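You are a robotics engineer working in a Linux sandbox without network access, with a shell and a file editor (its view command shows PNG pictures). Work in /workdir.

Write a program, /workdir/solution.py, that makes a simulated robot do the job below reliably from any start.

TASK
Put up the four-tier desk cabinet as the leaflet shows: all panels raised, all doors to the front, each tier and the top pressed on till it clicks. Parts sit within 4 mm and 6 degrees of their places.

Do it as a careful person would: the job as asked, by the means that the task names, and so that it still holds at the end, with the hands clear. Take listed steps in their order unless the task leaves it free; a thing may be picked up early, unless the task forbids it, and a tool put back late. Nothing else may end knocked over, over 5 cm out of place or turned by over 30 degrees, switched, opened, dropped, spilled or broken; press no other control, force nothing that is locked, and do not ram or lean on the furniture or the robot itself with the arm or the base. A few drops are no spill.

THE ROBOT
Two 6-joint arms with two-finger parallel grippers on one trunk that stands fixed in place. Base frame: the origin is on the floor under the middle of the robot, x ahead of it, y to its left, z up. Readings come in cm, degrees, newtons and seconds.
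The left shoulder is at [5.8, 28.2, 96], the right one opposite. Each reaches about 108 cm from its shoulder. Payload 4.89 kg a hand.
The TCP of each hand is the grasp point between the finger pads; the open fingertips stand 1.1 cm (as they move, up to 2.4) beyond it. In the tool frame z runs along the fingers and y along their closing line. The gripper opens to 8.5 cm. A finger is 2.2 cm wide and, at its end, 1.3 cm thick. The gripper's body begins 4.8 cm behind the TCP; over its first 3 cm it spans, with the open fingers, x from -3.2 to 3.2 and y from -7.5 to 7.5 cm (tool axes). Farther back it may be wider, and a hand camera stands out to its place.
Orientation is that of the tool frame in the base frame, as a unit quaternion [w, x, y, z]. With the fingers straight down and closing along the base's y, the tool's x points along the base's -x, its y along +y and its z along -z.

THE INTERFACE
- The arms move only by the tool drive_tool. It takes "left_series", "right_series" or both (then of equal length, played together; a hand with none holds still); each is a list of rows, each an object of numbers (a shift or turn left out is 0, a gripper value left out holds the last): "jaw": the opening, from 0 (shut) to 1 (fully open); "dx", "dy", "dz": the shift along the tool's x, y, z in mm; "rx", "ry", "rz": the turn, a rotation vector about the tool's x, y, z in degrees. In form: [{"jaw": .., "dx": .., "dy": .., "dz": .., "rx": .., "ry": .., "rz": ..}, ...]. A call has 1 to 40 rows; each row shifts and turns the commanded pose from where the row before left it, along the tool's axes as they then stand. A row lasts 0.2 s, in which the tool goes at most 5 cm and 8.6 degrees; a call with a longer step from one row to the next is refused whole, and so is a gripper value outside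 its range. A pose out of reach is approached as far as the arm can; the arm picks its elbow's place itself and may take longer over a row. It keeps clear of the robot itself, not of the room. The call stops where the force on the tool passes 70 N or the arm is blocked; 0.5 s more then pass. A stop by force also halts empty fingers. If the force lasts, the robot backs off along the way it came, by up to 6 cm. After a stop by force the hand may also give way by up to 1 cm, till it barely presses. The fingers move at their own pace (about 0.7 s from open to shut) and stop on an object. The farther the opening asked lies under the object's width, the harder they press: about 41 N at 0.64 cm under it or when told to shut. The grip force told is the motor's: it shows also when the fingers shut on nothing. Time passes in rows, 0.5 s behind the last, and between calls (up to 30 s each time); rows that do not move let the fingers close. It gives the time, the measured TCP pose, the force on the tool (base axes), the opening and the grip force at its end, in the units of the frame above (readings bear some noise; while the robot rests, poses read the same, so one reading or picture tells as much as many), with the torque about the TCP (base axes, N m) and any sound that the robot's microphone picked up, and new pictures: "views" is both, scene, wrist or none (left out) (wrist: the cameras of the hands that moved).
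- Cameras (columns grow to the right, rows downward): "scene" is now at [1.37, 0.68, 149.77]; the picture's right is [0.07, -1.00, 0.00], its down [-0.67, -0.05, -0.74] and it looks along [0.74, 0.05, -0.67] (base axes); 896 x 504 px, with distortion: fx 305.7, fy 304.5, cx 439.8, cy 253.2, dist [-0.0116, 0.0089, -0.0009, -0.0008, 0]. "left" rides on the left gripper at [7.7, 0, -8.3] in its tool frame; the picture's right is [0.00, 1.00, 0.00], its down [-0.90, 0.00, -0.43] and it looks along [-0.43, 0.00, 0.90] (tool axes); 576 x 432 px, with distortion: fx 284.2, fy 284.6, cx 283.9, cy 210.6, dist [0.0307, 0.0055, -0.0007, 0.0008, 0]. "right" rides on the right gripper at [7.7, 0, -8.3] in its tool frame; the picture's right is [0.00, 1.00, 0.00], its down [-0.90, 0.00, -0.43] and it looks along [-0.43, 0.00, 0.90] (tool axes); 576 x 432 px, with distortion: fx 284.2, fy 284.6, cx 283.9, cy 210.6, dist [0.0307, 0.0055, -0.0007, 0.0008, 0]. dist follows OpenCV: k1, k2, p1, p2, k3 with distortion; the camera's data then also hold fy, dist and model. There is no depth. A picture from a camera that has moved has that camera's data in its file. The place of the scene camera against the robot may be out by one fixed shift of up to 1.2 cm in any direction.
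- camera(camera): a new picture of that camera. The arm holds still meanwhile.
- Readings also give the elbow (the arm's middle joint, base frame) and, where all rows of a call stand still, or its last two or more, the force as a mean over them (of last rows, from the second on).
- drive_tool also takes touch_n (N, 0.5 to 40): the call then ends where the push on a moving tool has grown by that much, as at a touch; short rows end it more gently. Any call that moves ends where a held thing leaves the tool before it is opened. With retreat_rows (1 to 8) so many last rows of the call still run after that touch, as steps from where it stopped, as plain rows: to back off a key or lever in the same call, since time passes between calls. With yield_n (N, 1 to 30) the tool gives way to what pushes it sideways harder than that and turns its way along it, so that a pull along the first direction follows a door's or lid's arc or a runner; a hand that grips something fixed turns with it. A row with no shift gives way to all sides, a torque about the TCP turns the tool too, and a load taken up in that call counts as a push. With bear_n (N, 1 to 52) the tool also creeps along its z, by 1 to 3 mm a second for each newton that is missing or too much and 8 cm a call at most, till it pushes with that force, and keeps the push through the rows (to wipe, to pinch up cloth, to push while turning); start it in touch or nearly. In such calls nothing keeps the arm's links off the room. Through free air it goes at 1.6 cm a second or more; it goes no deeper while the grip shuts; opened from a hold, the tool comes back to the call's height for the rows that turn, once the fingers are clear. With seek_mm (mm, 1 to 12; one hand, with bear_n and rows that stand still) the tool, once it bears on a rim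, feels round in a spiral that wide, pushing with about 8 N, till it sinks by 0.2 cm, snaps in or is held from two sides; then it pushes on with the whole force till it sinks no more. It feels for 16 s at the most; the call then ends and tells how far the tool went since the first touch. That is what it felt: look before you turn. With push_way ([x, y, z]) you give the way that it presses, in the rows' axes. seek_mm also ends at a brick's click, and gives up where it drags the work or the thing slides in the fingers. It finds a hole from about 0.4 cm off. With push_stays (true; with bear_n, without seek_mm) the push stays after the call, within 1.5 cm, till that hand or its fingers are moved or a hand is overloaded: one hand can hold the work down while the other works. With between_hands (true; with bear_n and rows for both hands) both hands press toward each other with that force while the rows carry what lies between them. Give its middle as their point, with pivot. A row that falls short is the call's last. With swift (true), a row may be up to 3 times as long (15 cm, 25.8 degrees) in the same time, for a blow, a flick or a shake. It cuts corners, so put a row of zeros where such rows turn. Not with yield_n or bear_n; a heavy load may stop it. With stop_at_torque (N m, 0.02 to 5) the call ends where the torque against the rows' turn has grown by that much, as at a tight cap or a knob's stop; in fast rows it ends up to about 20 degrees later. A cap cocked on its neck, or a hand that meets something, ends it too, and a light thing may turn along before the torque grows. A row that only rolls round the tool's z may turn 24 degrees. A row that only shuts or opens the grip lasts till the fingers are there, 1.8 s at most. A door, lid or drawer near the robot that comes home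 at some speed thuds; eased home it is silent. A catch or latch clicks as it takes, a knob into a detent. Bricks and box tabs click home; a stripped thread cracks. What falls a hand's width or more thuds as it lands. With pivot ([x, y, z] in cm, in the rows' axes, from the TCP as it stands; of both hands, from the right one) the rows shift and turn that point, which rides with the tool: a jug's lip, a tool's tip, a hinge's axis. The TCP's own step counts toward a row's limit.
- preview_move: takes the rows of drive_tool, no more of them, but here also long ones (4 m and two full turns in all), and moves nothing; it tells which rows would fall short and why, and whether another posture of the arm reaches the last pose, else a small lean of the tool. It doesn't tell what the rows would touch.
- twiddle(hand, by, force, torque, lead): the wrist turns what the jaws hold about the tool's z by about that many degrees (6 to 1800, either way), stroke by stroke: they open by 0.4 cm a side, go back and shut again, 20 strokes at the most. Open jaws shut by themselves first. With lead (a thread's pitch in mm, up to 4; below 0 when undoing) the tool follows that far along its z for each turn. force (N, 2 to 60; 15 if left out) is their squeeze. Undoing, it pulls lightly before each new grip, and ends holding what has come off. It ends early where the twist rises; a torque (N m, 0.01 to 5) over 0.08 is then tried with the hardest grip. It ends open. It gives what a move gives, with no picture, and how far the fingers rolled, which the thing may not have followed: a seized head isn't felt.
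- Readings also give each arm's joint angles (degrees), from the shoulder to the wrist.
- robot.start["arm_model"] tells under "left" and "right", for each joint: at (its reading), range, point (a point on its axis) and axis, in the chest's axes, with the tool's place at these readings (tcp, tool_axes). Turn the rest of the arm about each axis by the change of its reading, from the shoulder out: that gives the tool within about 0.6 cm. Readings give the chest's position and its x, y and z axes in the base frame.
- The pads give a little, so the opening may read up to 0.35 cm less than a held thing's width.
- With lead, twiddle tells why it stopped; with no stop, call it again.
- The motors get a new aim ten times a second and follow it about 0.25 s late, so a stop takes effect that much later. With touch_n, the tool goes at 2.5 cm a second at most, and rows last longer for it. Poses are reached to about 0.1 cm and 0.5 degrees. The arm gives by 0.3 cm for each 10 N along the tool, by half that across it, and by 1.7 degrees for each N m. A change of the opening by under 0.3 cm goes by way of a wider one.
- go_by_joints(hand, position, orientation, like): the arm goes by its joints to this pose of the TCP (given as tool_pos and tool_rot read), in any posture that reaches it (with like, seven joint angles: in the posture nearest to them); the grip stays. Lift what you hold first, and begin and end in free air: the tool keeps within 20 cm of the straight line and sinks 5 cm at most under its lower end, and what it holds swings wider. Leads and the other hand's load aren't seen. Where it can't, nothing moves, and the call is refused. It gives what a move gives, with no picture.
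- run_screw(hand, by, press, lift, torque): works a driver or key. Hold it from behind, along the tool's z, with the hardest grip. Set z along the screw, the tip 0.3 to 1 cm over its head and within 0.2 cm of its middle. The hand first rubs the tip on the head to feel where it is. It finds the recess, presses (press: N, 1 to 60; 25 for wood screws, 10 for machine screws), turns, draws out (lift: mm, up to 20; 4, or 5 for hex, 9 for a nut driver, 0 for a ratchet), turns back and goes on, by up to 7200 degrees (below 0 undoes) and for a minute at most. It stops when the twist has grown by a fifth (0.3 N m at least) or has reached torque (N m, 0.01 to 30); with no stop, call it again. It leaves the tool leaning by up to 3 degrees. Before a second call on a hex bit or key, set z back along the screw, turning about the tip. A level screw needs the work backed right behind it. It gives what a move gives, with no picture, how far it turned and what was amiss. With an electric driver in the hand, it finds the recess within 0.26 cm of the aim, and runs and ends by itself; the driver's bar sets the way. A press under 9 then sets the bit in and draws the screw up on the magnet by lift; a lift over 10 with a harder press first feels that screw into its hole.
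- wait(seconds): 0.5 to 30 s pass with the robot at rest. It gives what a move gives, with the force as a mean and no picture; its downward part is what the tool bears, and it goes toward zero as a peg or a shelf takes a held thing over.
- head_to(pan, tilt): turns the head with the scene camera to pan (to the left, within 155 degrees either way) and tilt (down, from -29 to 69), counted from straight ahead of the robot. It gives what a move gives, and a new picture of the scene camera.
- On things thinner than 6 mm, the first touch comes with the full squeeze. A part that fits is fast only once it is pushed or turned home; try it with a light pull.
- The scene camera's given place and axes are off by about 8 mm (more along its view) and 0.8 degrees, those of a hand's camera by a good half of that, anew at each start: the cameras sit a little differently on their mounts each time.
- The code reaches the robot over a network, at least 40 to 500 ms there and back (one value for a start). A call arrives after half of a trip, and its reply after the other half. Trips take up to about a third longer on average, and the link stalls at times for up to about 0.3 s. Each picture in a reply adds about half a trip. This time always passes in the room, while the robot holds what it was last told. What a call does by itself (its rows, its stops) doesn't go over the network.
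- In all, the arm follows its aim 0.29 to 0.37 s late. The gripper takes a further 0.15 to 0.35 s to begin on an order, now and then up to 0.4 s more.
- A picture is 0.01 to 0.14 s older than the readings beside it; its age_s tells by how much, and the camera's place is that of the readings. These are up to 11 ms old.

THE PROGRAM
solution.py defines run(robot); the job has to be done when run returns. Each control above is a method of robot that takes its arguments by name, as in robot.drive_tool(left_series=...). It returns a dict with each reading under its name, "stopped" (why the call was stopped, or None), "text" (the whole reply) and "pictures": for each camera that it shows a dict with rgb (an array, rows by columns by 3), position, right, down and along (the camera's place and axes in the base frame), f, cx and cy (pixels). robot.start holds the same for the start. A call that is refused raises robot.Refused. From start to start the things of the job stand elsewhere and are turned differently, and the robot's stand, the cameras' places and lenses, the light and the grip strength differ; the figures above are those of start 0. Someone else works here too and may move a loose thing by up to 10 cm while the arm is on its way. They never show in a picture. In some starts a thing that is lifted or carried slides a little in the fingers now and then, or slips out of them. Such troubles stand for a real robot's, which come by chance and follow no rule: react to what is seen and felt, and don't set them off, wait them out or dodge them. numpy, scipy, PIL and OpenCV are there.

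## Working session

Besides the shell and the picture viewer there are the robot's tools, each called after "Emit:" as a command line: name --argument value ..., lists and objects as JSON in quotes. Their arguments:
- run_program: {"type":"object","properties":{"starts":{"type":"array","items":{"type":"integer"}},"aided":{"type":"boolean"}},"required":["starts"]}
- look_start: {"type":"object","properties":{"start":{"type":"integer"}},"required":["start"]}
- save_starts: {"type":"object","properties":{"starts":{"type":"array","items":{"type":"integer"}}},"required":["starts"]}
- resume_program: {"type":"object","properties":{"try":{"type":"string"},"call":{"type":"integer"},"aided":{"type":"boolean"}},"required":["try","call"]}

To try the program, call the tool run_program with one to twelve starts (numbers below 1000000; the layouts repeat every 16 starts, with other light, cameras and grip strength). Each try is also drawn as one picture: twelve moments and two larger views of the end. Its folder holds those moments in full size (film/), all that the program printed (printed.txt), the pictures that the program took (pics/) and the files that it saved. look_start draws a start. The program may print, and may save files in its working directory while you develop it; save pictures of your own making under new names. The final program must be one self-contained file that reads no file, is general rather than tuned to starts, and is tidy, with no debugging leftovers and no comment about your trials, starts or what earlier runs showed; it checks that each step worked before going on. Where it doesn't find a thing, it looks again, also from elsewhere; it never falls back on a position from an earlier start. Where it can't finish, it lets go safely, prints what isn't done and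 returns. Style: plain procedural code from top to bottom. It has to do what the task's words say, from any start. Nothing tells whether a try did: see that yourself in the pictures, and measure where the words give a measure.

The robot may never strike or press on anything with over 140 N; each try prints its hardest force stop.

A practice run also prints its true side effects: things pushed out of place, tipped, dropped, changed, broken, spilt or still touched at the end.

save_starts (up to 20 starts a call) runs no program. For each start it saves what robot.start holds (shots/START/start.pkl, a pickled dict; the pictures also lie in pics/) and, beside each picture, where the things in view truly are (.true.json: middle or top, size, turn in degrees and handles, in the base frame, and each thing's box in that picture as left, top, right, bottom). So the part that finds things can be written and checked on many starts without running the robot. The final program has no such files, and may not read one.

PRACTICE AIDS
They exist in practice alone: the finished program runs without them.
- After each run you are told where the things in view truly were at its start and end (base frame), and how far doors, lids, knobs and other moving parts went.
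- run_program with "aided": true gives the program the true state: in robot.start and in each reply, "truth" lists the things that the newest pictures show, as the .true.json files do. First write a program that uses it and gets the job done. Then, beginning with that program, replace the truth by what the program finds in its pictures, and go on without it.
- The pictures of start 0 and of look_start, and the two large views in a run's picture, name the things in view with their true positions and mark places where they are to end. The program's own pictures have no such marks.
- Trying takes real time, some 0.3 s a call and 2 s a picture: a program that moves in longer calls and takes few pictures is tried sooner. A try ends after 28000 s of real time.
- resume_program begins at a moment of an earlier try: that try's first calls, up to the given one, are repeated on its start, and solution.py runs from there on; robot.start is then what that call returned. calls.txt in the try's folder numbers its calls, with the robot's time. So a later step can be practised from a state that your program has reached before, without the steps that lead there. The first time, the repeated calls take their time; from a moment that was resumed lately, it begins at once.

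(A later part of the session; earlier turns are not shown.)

View /workdir/pics/m1.png

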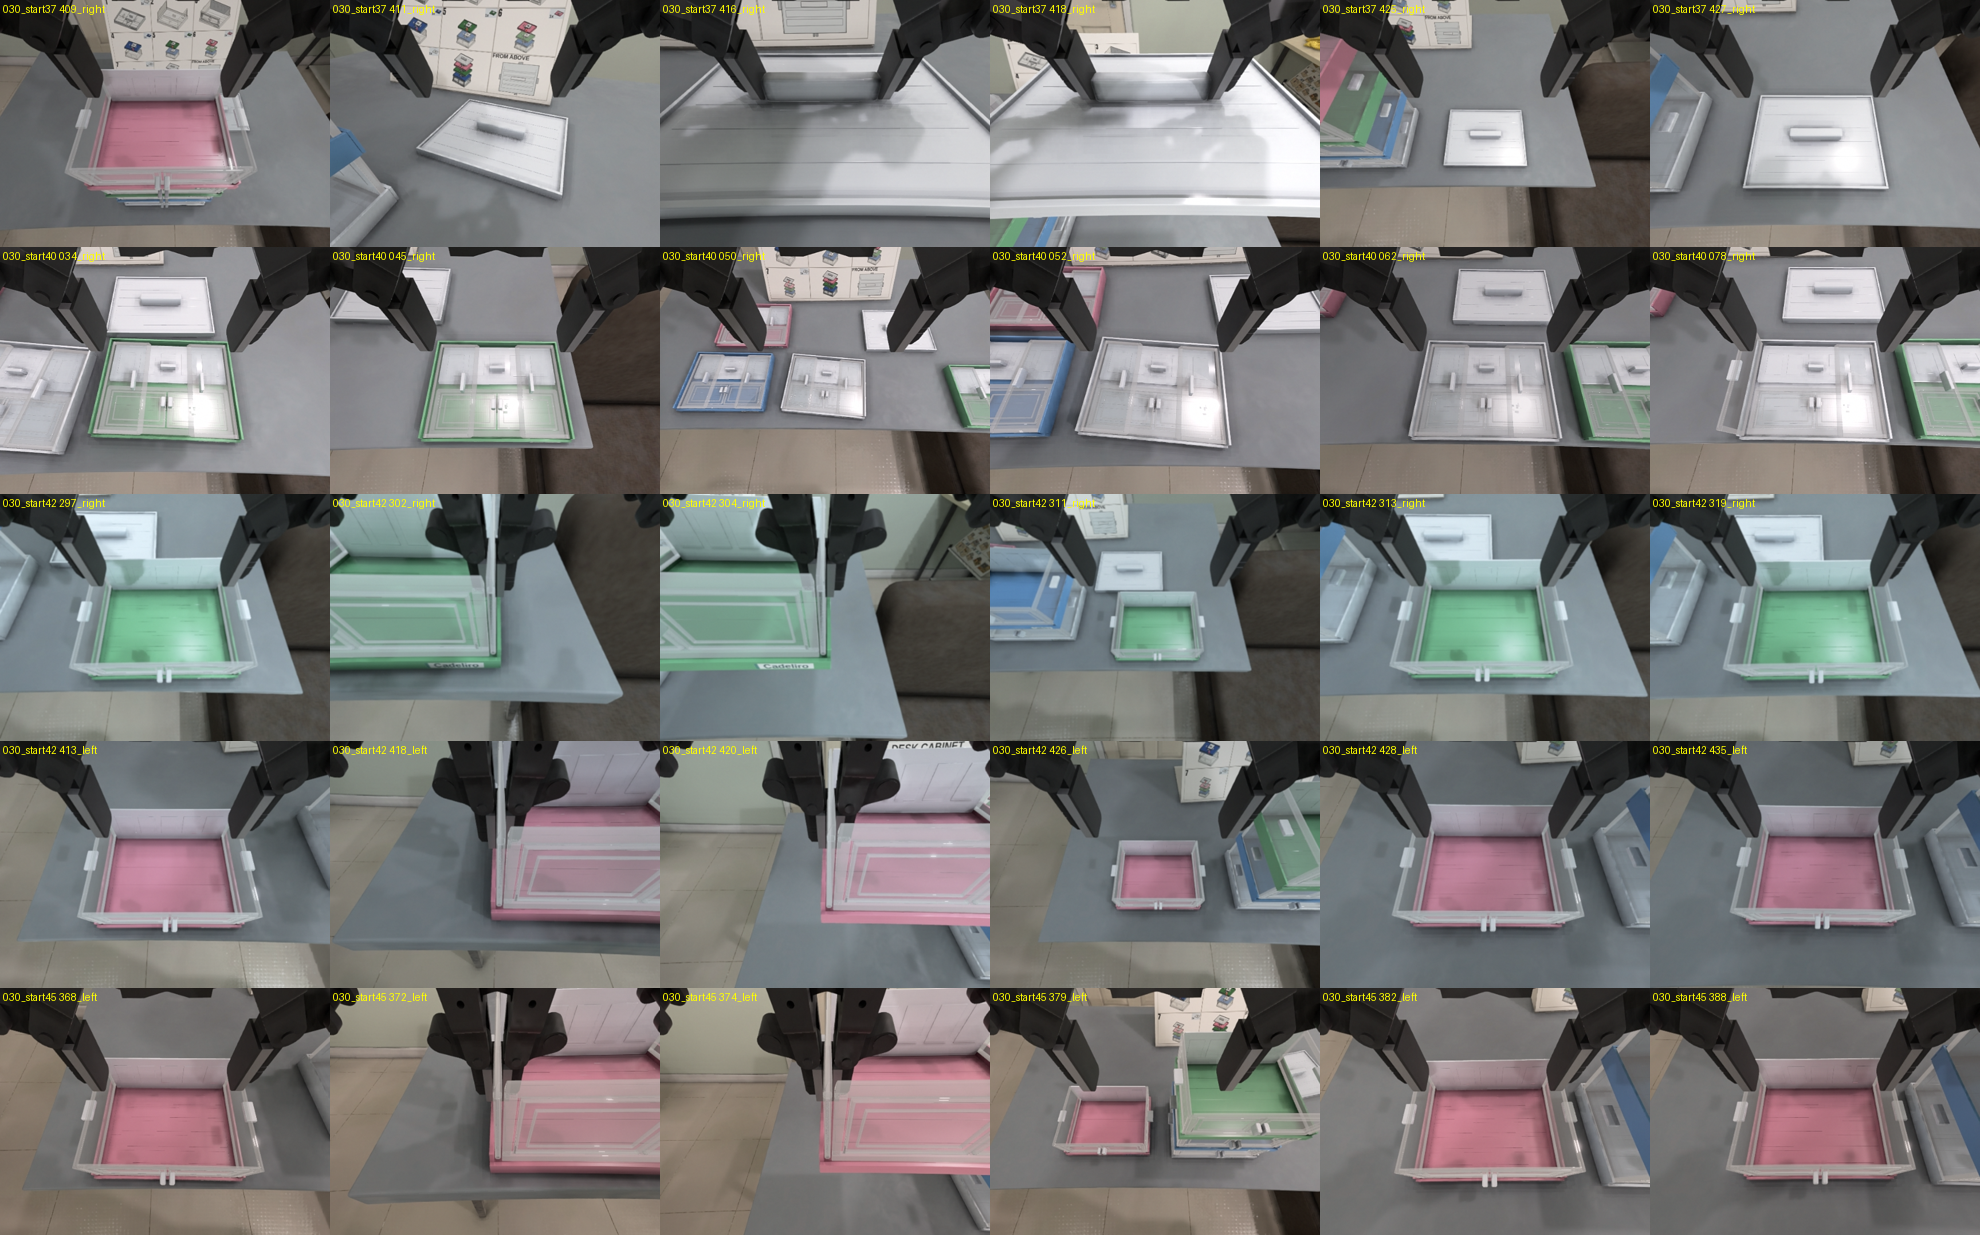

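View /workdir/pics/m2.png

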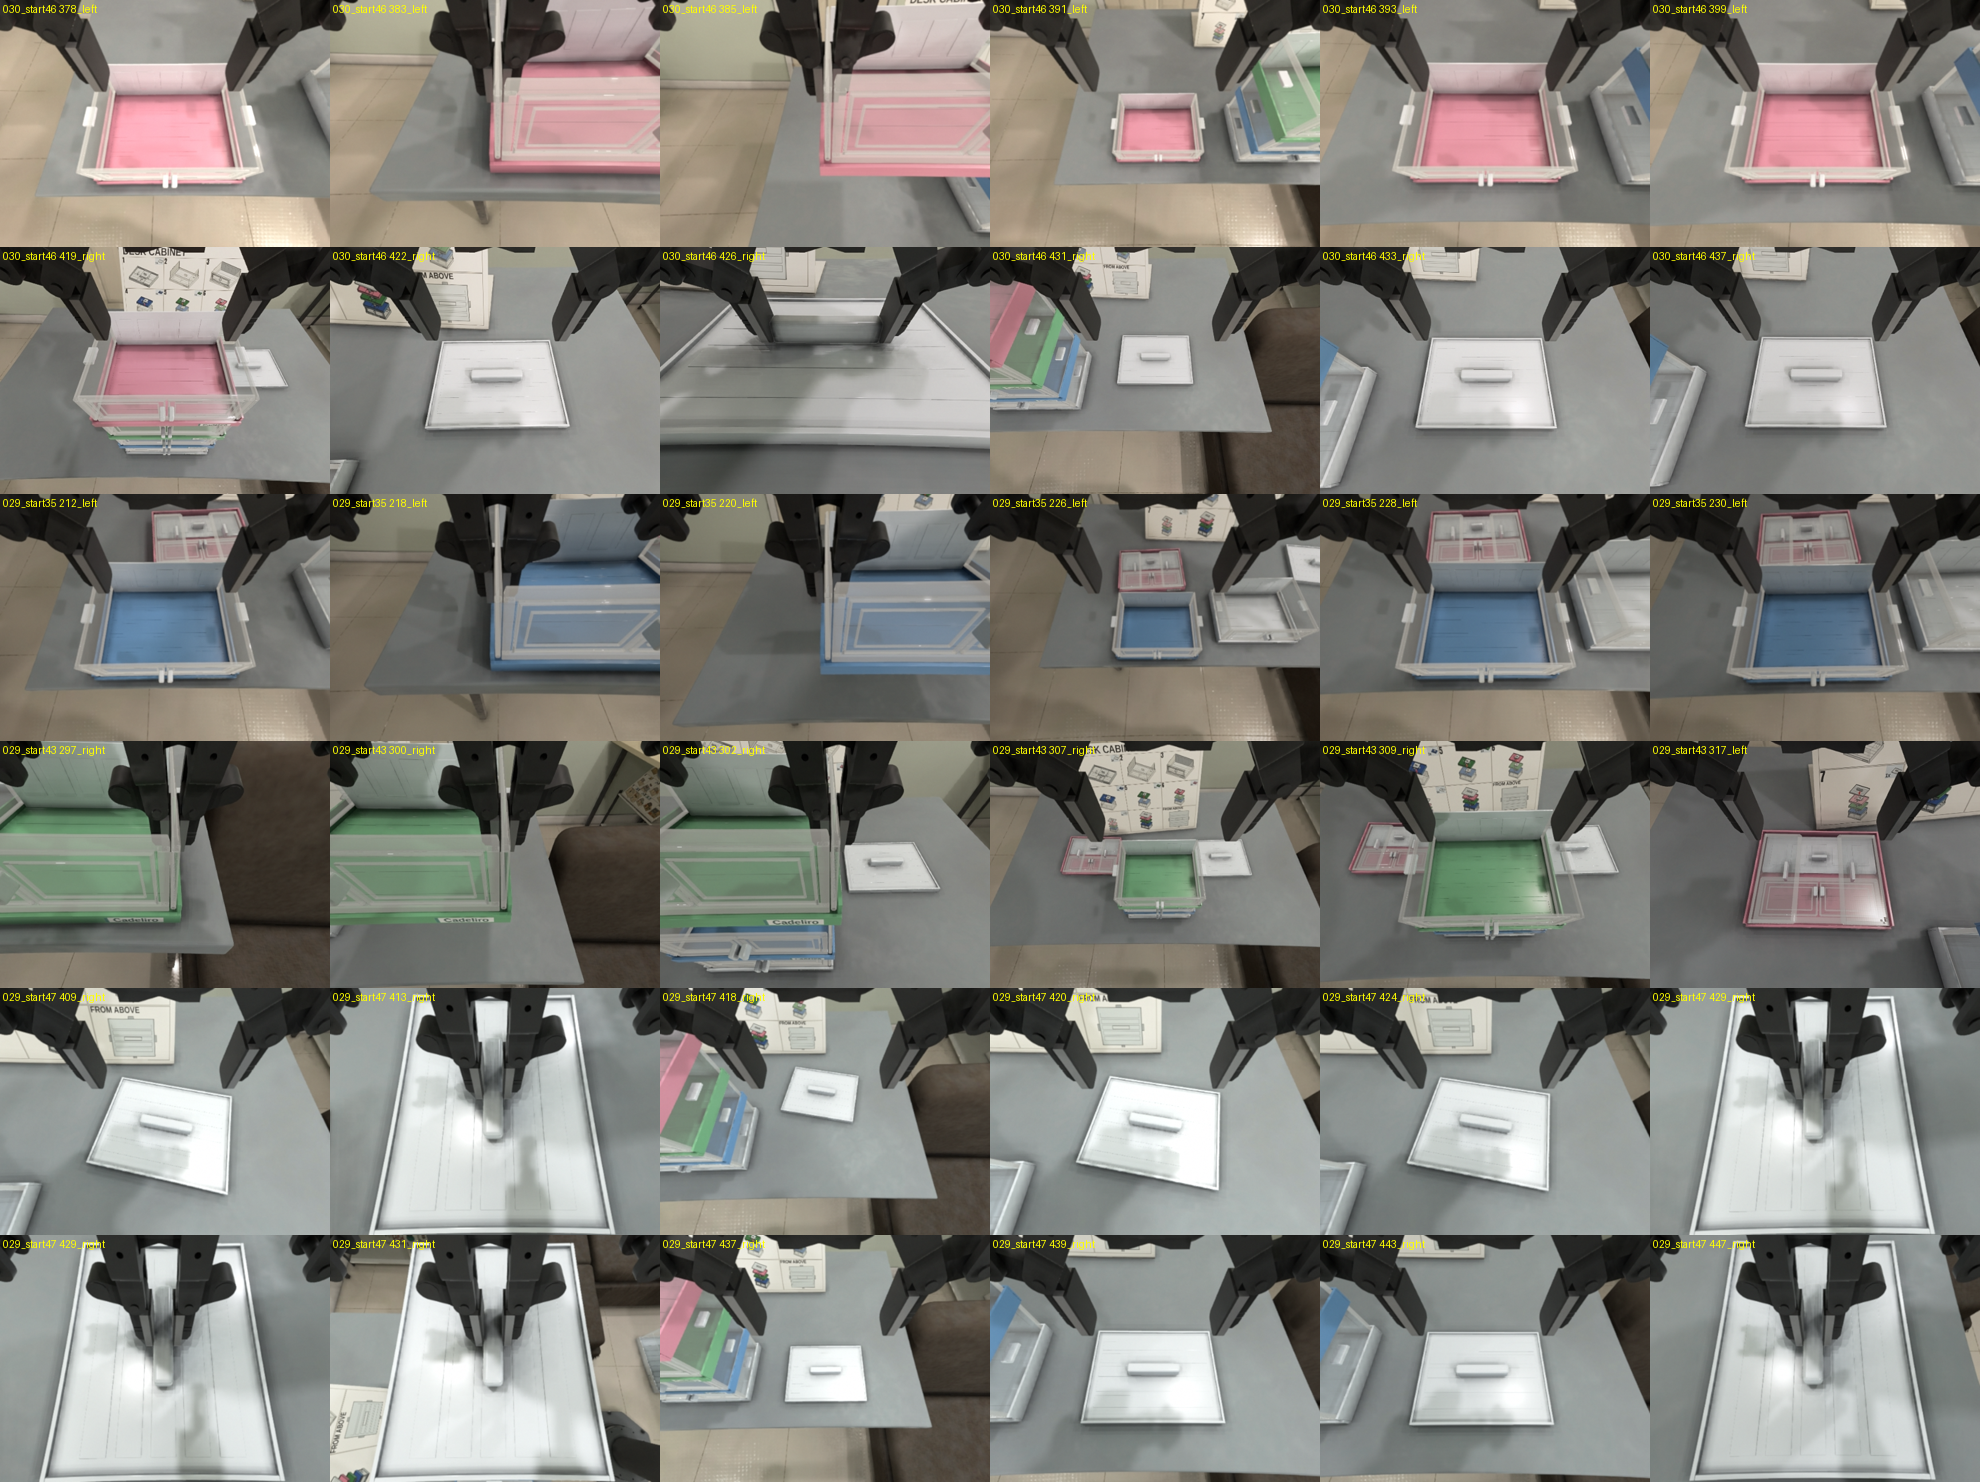

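```bash
cd /workdir; python - <<'E'
import glob,os
for d,ids in (('030_start40',(45,50,52)),('030_start46',(426,431)),('029_start47',(413,418))):
    calls=[l.split() for l in open(f'runs/{d}/calls.txt')]
    cams=[int(c[0]) for c in calls if c[3]=='camera']
    pics=[int(os.path.basename(f)[:3]) for f in sorted(glob.glob(f'runs/{d}/pics/*.png'))]
    print(d,len(cams),len(pics),pics[:4])
    off=len(pics)-len(cams)
    m=dict(zip(pics[off:],cams))
    a,b=m[ids[0]],m[ids[1]]
    print([ ' '.join(c) for c in calls[a-1:b]])
E
cp solution.py dev/solution_final.py
```

```text
030_start40 58 61 [0, 0, 0, 3]
['34 117.6 s camera', '35 121.3 s drive_tool', '36 122.7 s drive_tool', '37 124.4 s drive_tool', '38 124.7 s camera']
030_start46 68 71 [0, 0, 0, 3]
['380 832.8 s camera', '381 835.7 s drive_tool', '382 837.0 s drive_tool', '383 838.2 s drive_tool', '384 840.1 s drive_tool', '385 840.2 s camera']
029_start47 67 70 [0, 0, 0, 3]
['368 859.6 s camera', '369 862.1 s drive_tool', '370 863.5 s drive_tool', '371 864.8 s drive_tool', '372 868.2 s drive_tool', '373 868.5 s camera']
```

```bash
cd /workdir; cat > solution.py <<'E'
def run(robot):
    print(robot.start['stopped'])
    print(robot.start['text'])
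E
```

```text
(no output)
```

Emit:
resume_program --try "030_start40" --call 35

```text
start 40: the program ran to its end; ended at 120 s after 0 calls; force stops 0; side effects: none; picture: runs/031_start40/film.png
truly, at the start (base frame, cm): white desk tier middle [76.8, -3.7, 75.2], turned -95.0 degrees; blue desk tier middle [77.6, 21.2, 75.2], turned -90.0 degrees; green desk tier middle [77.6, -26.8, 75.2], turned -92.0 degrees; pink desk tier middle [96.3, 18.0, 75.2], turned -89.0 degrees; desk cabinet top middle [95.7, -25.4, 75.3], turned -90.0 degrees; blue desk tier left door middle [73.9, 25.3, 75.3], turned to -0.0 degrees (shut 0.0, open 95.0); blue desk tier door frame middle [73.5, 21.2, 75.2], turned to -0.0 degrees (shut 0.0, open 90.0); blue desk tier left side panel middle [77.6, 27.5, 75.8], turned to -0.0 degrees (shut 0.0, open 90.0); blue desk tier right door middle [73.8, 17.2, 75.3], turned to -0.0 degrees (shut 0.0, open 95.0); blue desk tier right side panel middle [77.5, 15.0, 75.8], turned to -0.0 degrees (shut 0.0, open 90.0); green desk tier right door middle [73.8, -30.7, 75.3], turned to -0.0 degrees (shut 0.0, open 95.0); blue desk tier back panel middle [81.4, 21.2, 75.2], turned to -0.0 degrees (shut 0.0, open 90.0); green desk tier door frame middle [73.5, -26.6, 75.2], turned to -0.0 degrees (shut 0.0, open 90.0); green desk tier right side panel middle [77.5, -33.0, 75.8], turned to -0.0 degrees (shut 0.0, open 90.0); green desk tier left door middle [74.1, -22.6, 75.3], turned to -0.0 degrees (shut 0.0, open 95.0); green desk tier left side panel middle [77.8, -20.5, 75.8], turned to -0.0 degrees (shut 0.0, open 90.0)
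truly, at the end (base frame, cm): white desk tier middle [76.8, -3.7, 75.2], turned -95.0 degrees; blue desk tier middle [77.6, 21.2, 75.2], turned -90.0 degrees; pink desk tier middle [96.3, 18.0, 75.2], turned -89.0 degrees; desk cabinet top middle [95.7, -25.4, 75.3], turned -90.0 degrees; white desk tier door frame middle [72.7, -3.3, 75.2], turned to -0.0 degrees (shut 0.0, open 90.0); white desk tier right door middle [72.7, -7.4, 75.3], turned to -0.0 degrees (shut 0.0, open 95.0); white desk tier left door middle [73.4, 0.7, 75.3], turned to -0.0 degrees (shut 0.0, open 95.0); white desk tier right side panel middle [76.2, -9.9, 75.8], turned to -0.0 degrees (shut 0.0, open 90.0); white desk tier left side panel middle [77.3, 2.6, 75.8], turned to -0.0 degrees (shut 0.0, open 90.0); white desk tier back panel middle [80.6, -4.0, 75.2], turned to -0.0 degrees (shut 0.0, open 90.0); blue desk tier right side panel middle [77.5, 15.0, 75.8], turned to -0.0 degrees (shut 0.0, open 90.0); blue desk tier right door middle [73.8, 17.2, 75.3], turned to -0.0 degrees (shut 0.0, open 95.0); blue desk tier door frame middle [73.5, 21.2, 75.2], turned to -0.0 degrees (shut 0.0, open 90.0); pink desk tier right door middle [92.7, 13.9, 75.3], turned to -0.0 degrees (shut 0.0, open 95.0); blue desk tier back panel middle [81.4, 21.2, 75.2], turned to -0.0 degrees (shut 0.0, open 90.0); pink desk tier right side panel middle [96.4, 11.7, 75.8], turned to -0.0 degrees (shut 0.0, open 90.0)
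truly, parts that move: blue desk tier left door turns from 0 (shut) to 95 (open) degrees: -0 at the start, -0 to -0 on the way, -0 at the end; blue desk tier door frame turns from 0 (shut) to 90 (open) degrees: -0 at the start, -0 to -0 on the way, -0 at the end; blue desk tier left side panel turns from 0 (shut) to 90 (open) degrees: -0 at the start, -0 to -0 on the way, -0 at the end; blue desk tier right door turns from 0 (shut) to 95 (open) degrees: -0 at the start, -0 to -0 on the way, -0 at the end; blue desk tier right side panel turns from 0 (shut) to 90 (open) degrees: -0 at the start, -0 to -0 on the way, -0 at the end; green desk tier right door turns from 0 (shut) to 95 (open) degrees: -0 at the start, -0 to -0 on the way, -0 at the end; blue desk tier back panel turns from 0 (shut) to 90 (open) degrees: -0 at the start, -0 to -0 on the way, -0 at the end; green desk tier door frame turns from 0 (shut) to 90 (open) degrees: -0 at the start, -0 to -0 on the way, -0 at the end
None
clock: 119.5
left_tool_pos: [52.09, 45.81, 110.04]
left_tool_rot: [0.001, -0.002, 1.0, 0.0]
left_wrist_force: [0.3, 0.1, 0.3]
left_moment: [0.04, -0.02, -0.02]
left_opening: 8.5
left_finger_force: 0.1
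left_joint angles: [-21.6, -6.5, 0.0, 102.3, 96.0, 89.9, -21.5]
left_elbow: [1.74, 39.51, 138.42]
right_tool_pos: [73.69, -3.49, 91.17]
right_tool_rot: [-0.001, -0.003, 1.0, 0.001]
right_wrist_force: [-0.1, 0.4, 0.0]
right_moment: [0.0, -0.02, -0.01]
right_opening: 8.54
right_finger_force: 0.1
right_joint angles: [19.7, 43.5, 0.0, 63.5, 107.0, 89.9, 19.4]
right_elbow: [33.31, -31.52, 126.7]
right joints allow a turn about the tool's z of: [150.0, -190.0]
chest position: [-0.0, -0.0, 95.99]
chest axes: [[1.0, 0.0001, 0.0], [-0.0001, 1.0, 0.0001], [0.0, -0.0001, 1.0]]
head pan, tilt: [1.2, 41.6]
```

Emit:
resume_program --try "030_start46" --call 381

```text
start 46: the program ran to its end; ended at 836 s after 0 calls; force stops 0; side effects: desk lid is still touched; picture: runs/032_start46/film.png
truly, at the start (base frame, cm): white desk tier middle [78.4, 6.8, 75.2], turned -93.0 degrees; blue desk tier middle [76.2, 30.0, 75.2], turned -91.0 degrees; green desk tier middle [77.1, -17.1, 75.2], turned -84.0 degrees; pink desk tier middle [98.7, 23.2, 75.2], turned -95.0 degrees; desk cabinet top middle [98.1, -20.8, 75.3], turned -89.0 degrees; blue desk tier door frame middle [72.1, 30.1, 75.2], turned to -0.0 degrees (shut 0.0, open 90.0); blue desk tier left door middle [72.6, 34.1, 75.3], turned to -0.0 degrees (shut 0.0, open 95.0); blue desk tier right door middle [72.4, 26.1, 75.3], turned to -0.0 degrees (shut 0.0, open 95.0); green desk tier right side panel middle [77.8, -23.3, 75.8], turned to -0.0 degrees (shut 0.0, open 90.0); green desk tier right door middle [73.9, -21.5, 75.3], turned to -0.0 degrees (shut 0.0, open 95.0); blue desk tier left side panel middle [76.4, 36.2, 75.8], turned to -0.0 degrees (shut 0.0, open 90.0); blue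 desk tier right side panel middle [76.1, 23.8, 75.8], turned to -0.0 degrees (shut 0.0, open 90.0); green desk tier door frame middle [73.0, -17.5, 75.2], turned to -0.0 degrees (shut 0.0, open 90.0); blue desk tier back panel middle [80.0, 29.9, 75.2], turned to -0.0 degrees (shut 0.0, open 90.0); green desk tier left door middle [73.0, -13.5, 75.3], turned to -0.0 degrees (shut 0.0, open 95.0); green desk tier back panel middle [80.9, -16.7, 75.2], turned to -0.0 degrees (shut 0.0, open 90.0)
truly, at the end (base frame, cm): white desk tier middle [78.6, 6.7, 75.2], turned -90.0 degrees; blue desk tier middle [78.6, 6.7, 82.8], turned -90.0 degrees; green desk tier middle [78.6, 6.7, 90.4], turned -90.0 degrees; pink desk tier middle [78.6, 6.7, 98.0], turned -89.0 degrees; desk cabinet top middle [78.8, -22.1, 109.7], turned -90.0 degrees; pink desk tier right side panel middle [78.7, -2.7, 101.7], turned to 90.0 degrees (shut 0.0, open 90.0); green desk tier right side panel middle [78.6, -2.7, 94.1], turned to 90.0 degrees (shut 0.0, open 90.0); pink desk tier right door middle [71.4, 2.6, 101.5], turned to 0.0 degrees (shut 0.0, open 95.0); pink desk tier door frame middle [71.4, 6.7, 101.1], turned to 90.0 degrees (shut 0.0, open 90.0); blue desk tier right side panel middle [78.6, -2.7, 86.5], turned to 90.0 degrees (shut 0.0, open 90.0); pink desk tier back panel middle [85.8, 6.8, 101.4], turned to 90.0 degrees (shut 0.0, open 90.0); green desk tier door frame middle [71.4, 6.7, 93.5], turned to 90.0 degrees (shut 0.0, open 90.0); green desk tier back panel middle [85.8, 6.8, 93.8], turned to 90.0 degrees (shut 0.0, open 90.0); pink desk tier left door middle [71.3, 10.7, 101.5], turned to 0.0 degrees (shut 0.0, open 95.0); blue desk tier right door middle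 [71.3, 2.7, 86.3], turned to -0.0 degrees (shut 0.0, open 95.0); white desk tier right side panel middle [78.6, -2.7, 78.9], turned to 90.0 degrees (shut 0.0, open 90.0)
truly, parts that move: blue desk tier door frame turns from 0 (shut) to 90 (open) degrees: -0 at the start, -0 to 90 on the way, 90 at the end; blue desk tier left door turns from 0 (shut) to 95 (open) degrees: -0 at the start, -0 to -0 on the way, 0 at the end; blue desk tier right door turns from 0 (shut) to 95 (open) degrees: -0 at the start, -0 to -0 on the way, -0 at the end; green desk tier right side panel turns from 0 (shut) to 90 (open) degrees: -0 at the start, -0 to 90 on the way, 90 at the end; green desk tier right door turns from 0 (shut) to 95 (open) degrees: -0 at the start, -0 to -0 on the way, 0 at the end; blue desk tier left side panel turns from 0 (shut) to 90 (open) degrees: -0 at the start, -0 to 90 on the way, 90 at the end; blue desk tier right side panel turns from 0 (shut) to 90 (open) degrees: -0 at the start, -0 to 90 on the way, 90 at the end; green desk tier door frame turns from 0 (shut) to 90 (open) degrees: -0 at the start, -0 to 90 on the way, 90 at the end
None
clock: 836.5
left_tool_pos: [51.97, 45.88, 109.87]
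left_tool_rot: [0.003, 0.0, 1.0, 0.0]
left_wrist_force: [0.3, -0.4, 0.4]
left_moment: [0.0, -0.01, -0.01]
left_opening: 0.01
left_finger_force: 33.9
left_joint angles: [-21.8, -6.7, 0.0, 102.8, 96.4, 89.9, -21.8]
left_elbow: [1.79, 39.63, 138.3]
right_tool_pos: [78.33, -22.13, 111.0]
right_tool_rot: [0.172, 0.001, 0.985, -0.001]
right_wrist_force: [0.6, -0.2, -1.4]
right_moment: [-0.01, 0.0, 0.01]
right_opening: 7.98
right_finger_force: 41.2
right_joint angles: [5.7, 24.2, 0.0, 72.1, 116.0, 92.0, 5.4]
right_elbow: [23.19, -39.53, 134.98]
right joints allow a turn about the tool's z of: [170.0, -180.0]
chest position: [0.02, -0.0, 96.01]
chest axes: [[1.0, 0.0, 0.0], [0.0, 1.0, 0.0], [0.0, 0.0, 1.0]]
```

Emit:
resume_program --try "029_start47" --call 369

```text
start 47: the program ran to its end; ended at 858 s after 0 calls; force stops 0; side effects: desk lid is still touched; picture: runs/033_start47/film.png
truly, at the start (base frame, cm): white desk tier middle [77.1, -1.1, 75.2], turned -86.0 degrees; blue desk tier middle [73.1, 23.8, 75.2], turned -85.0 degrees; green desk tier middle [70.9, -24.9, 75.2], turned -89.0 degrees; pink desk tier middle [92.6, 25.4, 75.2], turned -88.0 degrees; desk cabinet top middle [91.0, -28.2, 75.3], turned -102.0 degrees; green desk tier right side panel middle [71.0, -31.1, 75.8], turned to -0.0 degrees (shut 0.0, open 90.0); green desk tier right door middle [67.3, -29.0, 75.3], turned to -0.0 degrees (shut 0.0, open 95.0); green desk tier door frame middle [66.8, -24.9, 75.2], turned to -0.0 degrees (shut 0.0, open 90.0); green desk tier back panel middle [74.8, -24.8, 75.2], turned to -0.0 degrees (shut 0.0, open 90.0); green desk tier left door middle [67.2, -20.9, 75.3], turned to -0.0 degrees (shut 0.0, open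 95.0); green desk tier left side panel middle [70.8, -18.6, 75.8], turned to -0.0 degrees (shut 0.0, open 90.0); blue desk tier left side panel middle [72.6, 30.1, 75.8], turned to -0.0 degrees (shut 0.0, open 90.0); blue desk tier left door middle [69.1, 27.5, 75.3], turned to -0.0 degrees (shut 0.0, open 95.0); blue desk tier door frame middle [69.0, 23.5, 75.2], turned to -0.0 degrees (shut 0.0, open 90.0); blue desk tier back panel middle [76.9, 24.2, 75.2], turned to -0.0 degrees (shut 0.0, open 90.0); blue desk tier right door middle [69.8, 19.5, 75.3], turned to -0.0 degrees (shut 0.0, open 95.0)
truly, at the end (base frame, cm): white desk tier middle [74.9, -1.0, 75.2], turned -90.0 degrees; blue desk tier middle [74.9, -1.0, 82.8], turned -90.0 degrees; green desk tier middle [74.9, -1.0, 90.4], turned -90.0 degrees; pink desk tier middle [74.9, -1.0, 98.1], turned -90.0 degrees; desk cabinet top middle [74.7, -29.9, 109.5], turned -90.0 degrees; pink desk tier right side panel middle [74.9, -10.4, 101.8], turned to 90.0 degrees (shut 0.0, open 90.0); green desk tier right side panel middle [74.8, -10.5, 94.1], turned to 90.0 degrees (shut 0.0, open 90.0); pink desk tier right door middle [67.6, -5.0, 101.6], turned to 0.0 degrees (shut 0.0, open 95.0); green desk tier right door middle [67.6, -5.0, 93.9], turned to 0.0 degrees (shut 0.0, open 95.0); pink desk tier door frame middle [67.7, -1.0, 101.2], turned to 90.0 degrees (shut 0.0, open 90.0); pink desk tier back panel middle [82.1, -0.9, 101.5], turned to 90.0 degrees (shut 0.0, open 90.0); blue desk tier right side panel middle [74.8, -10.5, 86.5], turned to 90.0 degrees (shut 0.0, open 90.0); green desk tier door frame middle [67.7, -0.9, 93.5], turned to 90.0 degrees (shut 0.0, open 90.0); pink desk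 tier left door middle [67.6, 3.0, 101.6], turned to 0.0 degrees (shut 0.0, open 95.0); blue desk tier right door middle [67.6, -5.0, 86.3], turned to 0.0 degrees (shut 0.0, open 95.0); white desk tier right side panel middle [74.8, -10.5, 78.9], turned to 90.0 degrees (shut 0.0, open 90.0)
truly, parts that move: green desk tier right side panel turns from 0 (shut) to 90 (open) degrees: -0 at the start, -0 to 90 on the way, 90 at the end; green desk tier right door turns from 0 (shut) to 95 (open) degrees: -0 at the start, -0 to -0 on the way, 0 at the end; green desk tier door frame turns from 0 (shut) to 90 (open) degrees: -0 at the start, -0 to 90 on the way, 90 at the end; green desk tier back panel turns from 0 (shut) to 90 (open) degrees: -0 at the start, -0 to 90 on the way, 90 at the end; green desk tier left door turns from 0 (shut) to 95 (open) degrees: -0 at the start, -0 to -0 on the way, 0 at the end; green desk tier left side panel turns from 0 (shut) to 90 (open) degrees: -0 at the start, -0 to 90 on the way, 90 at the end; blue desk tier left side panel turns from 0 (shut) to 90 (open) degrees: -0 at the start, -0 to 90 on the way, 90 at the end; blue desk tier left door turns from 0 (shut) to 95 (open) degrees: -0 at the start, -0 to -0 on the way, 0 at the end
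None
clock: 857.7
left_tool_pos: [51.98, 46.16, 110.0]
left_tool_rot: [-0.003, 0.001, 1.0, -0.003]
left_wrist_force: [-0.8, 0.6, -0.3]
left_moment: [0.02, -0.01, -0.02]
left_opening: 0.0
left_finger_force: 22.1
left_joint angles: [-22.1, -6.4, 0.0, 102.2, 95.5, 89.8, -22.2]
left_elbow: [1.82, 39.69, 138.06]
right_tool_pos: [74.69, -30.48, 111.71]
right_tool_rot: [-0.06, 0.705, 0.704, 0.061]
right_wrist_force: [-0.7, -1.0, -0.7]
right_moment: [0.01, 0.02, 0.01]
right_opening: 1.4
right_finger_force: 27.1
right_joint angles: [-5.0, 25.9, 0.0, 61.9, 87.0, 80.3, 85.0]
right_elbow: [24.61, -42.76, 134.34]
right joints allow a turn about the tool's z of: [90.0, -260.0]
chest position: [0.02, -0.02, 95.99]
chest axes: [[1.0, 0.0, -0.0001], [0.0, 1.0, 0.0001], [0.0001, -0.0001, 1.0]]
head pan, tilt: [-2.1, 43.9]
```

```bash
cd /workdir; cp dev/solution_final.py solution.py; cmp solution.py runs/030_start46/solution.py && echo restored
```

```text
restored
```

```bash
cd /workdir
cmp solution.py runs/030_start46/solution.py && echo same
```

```text
same
```

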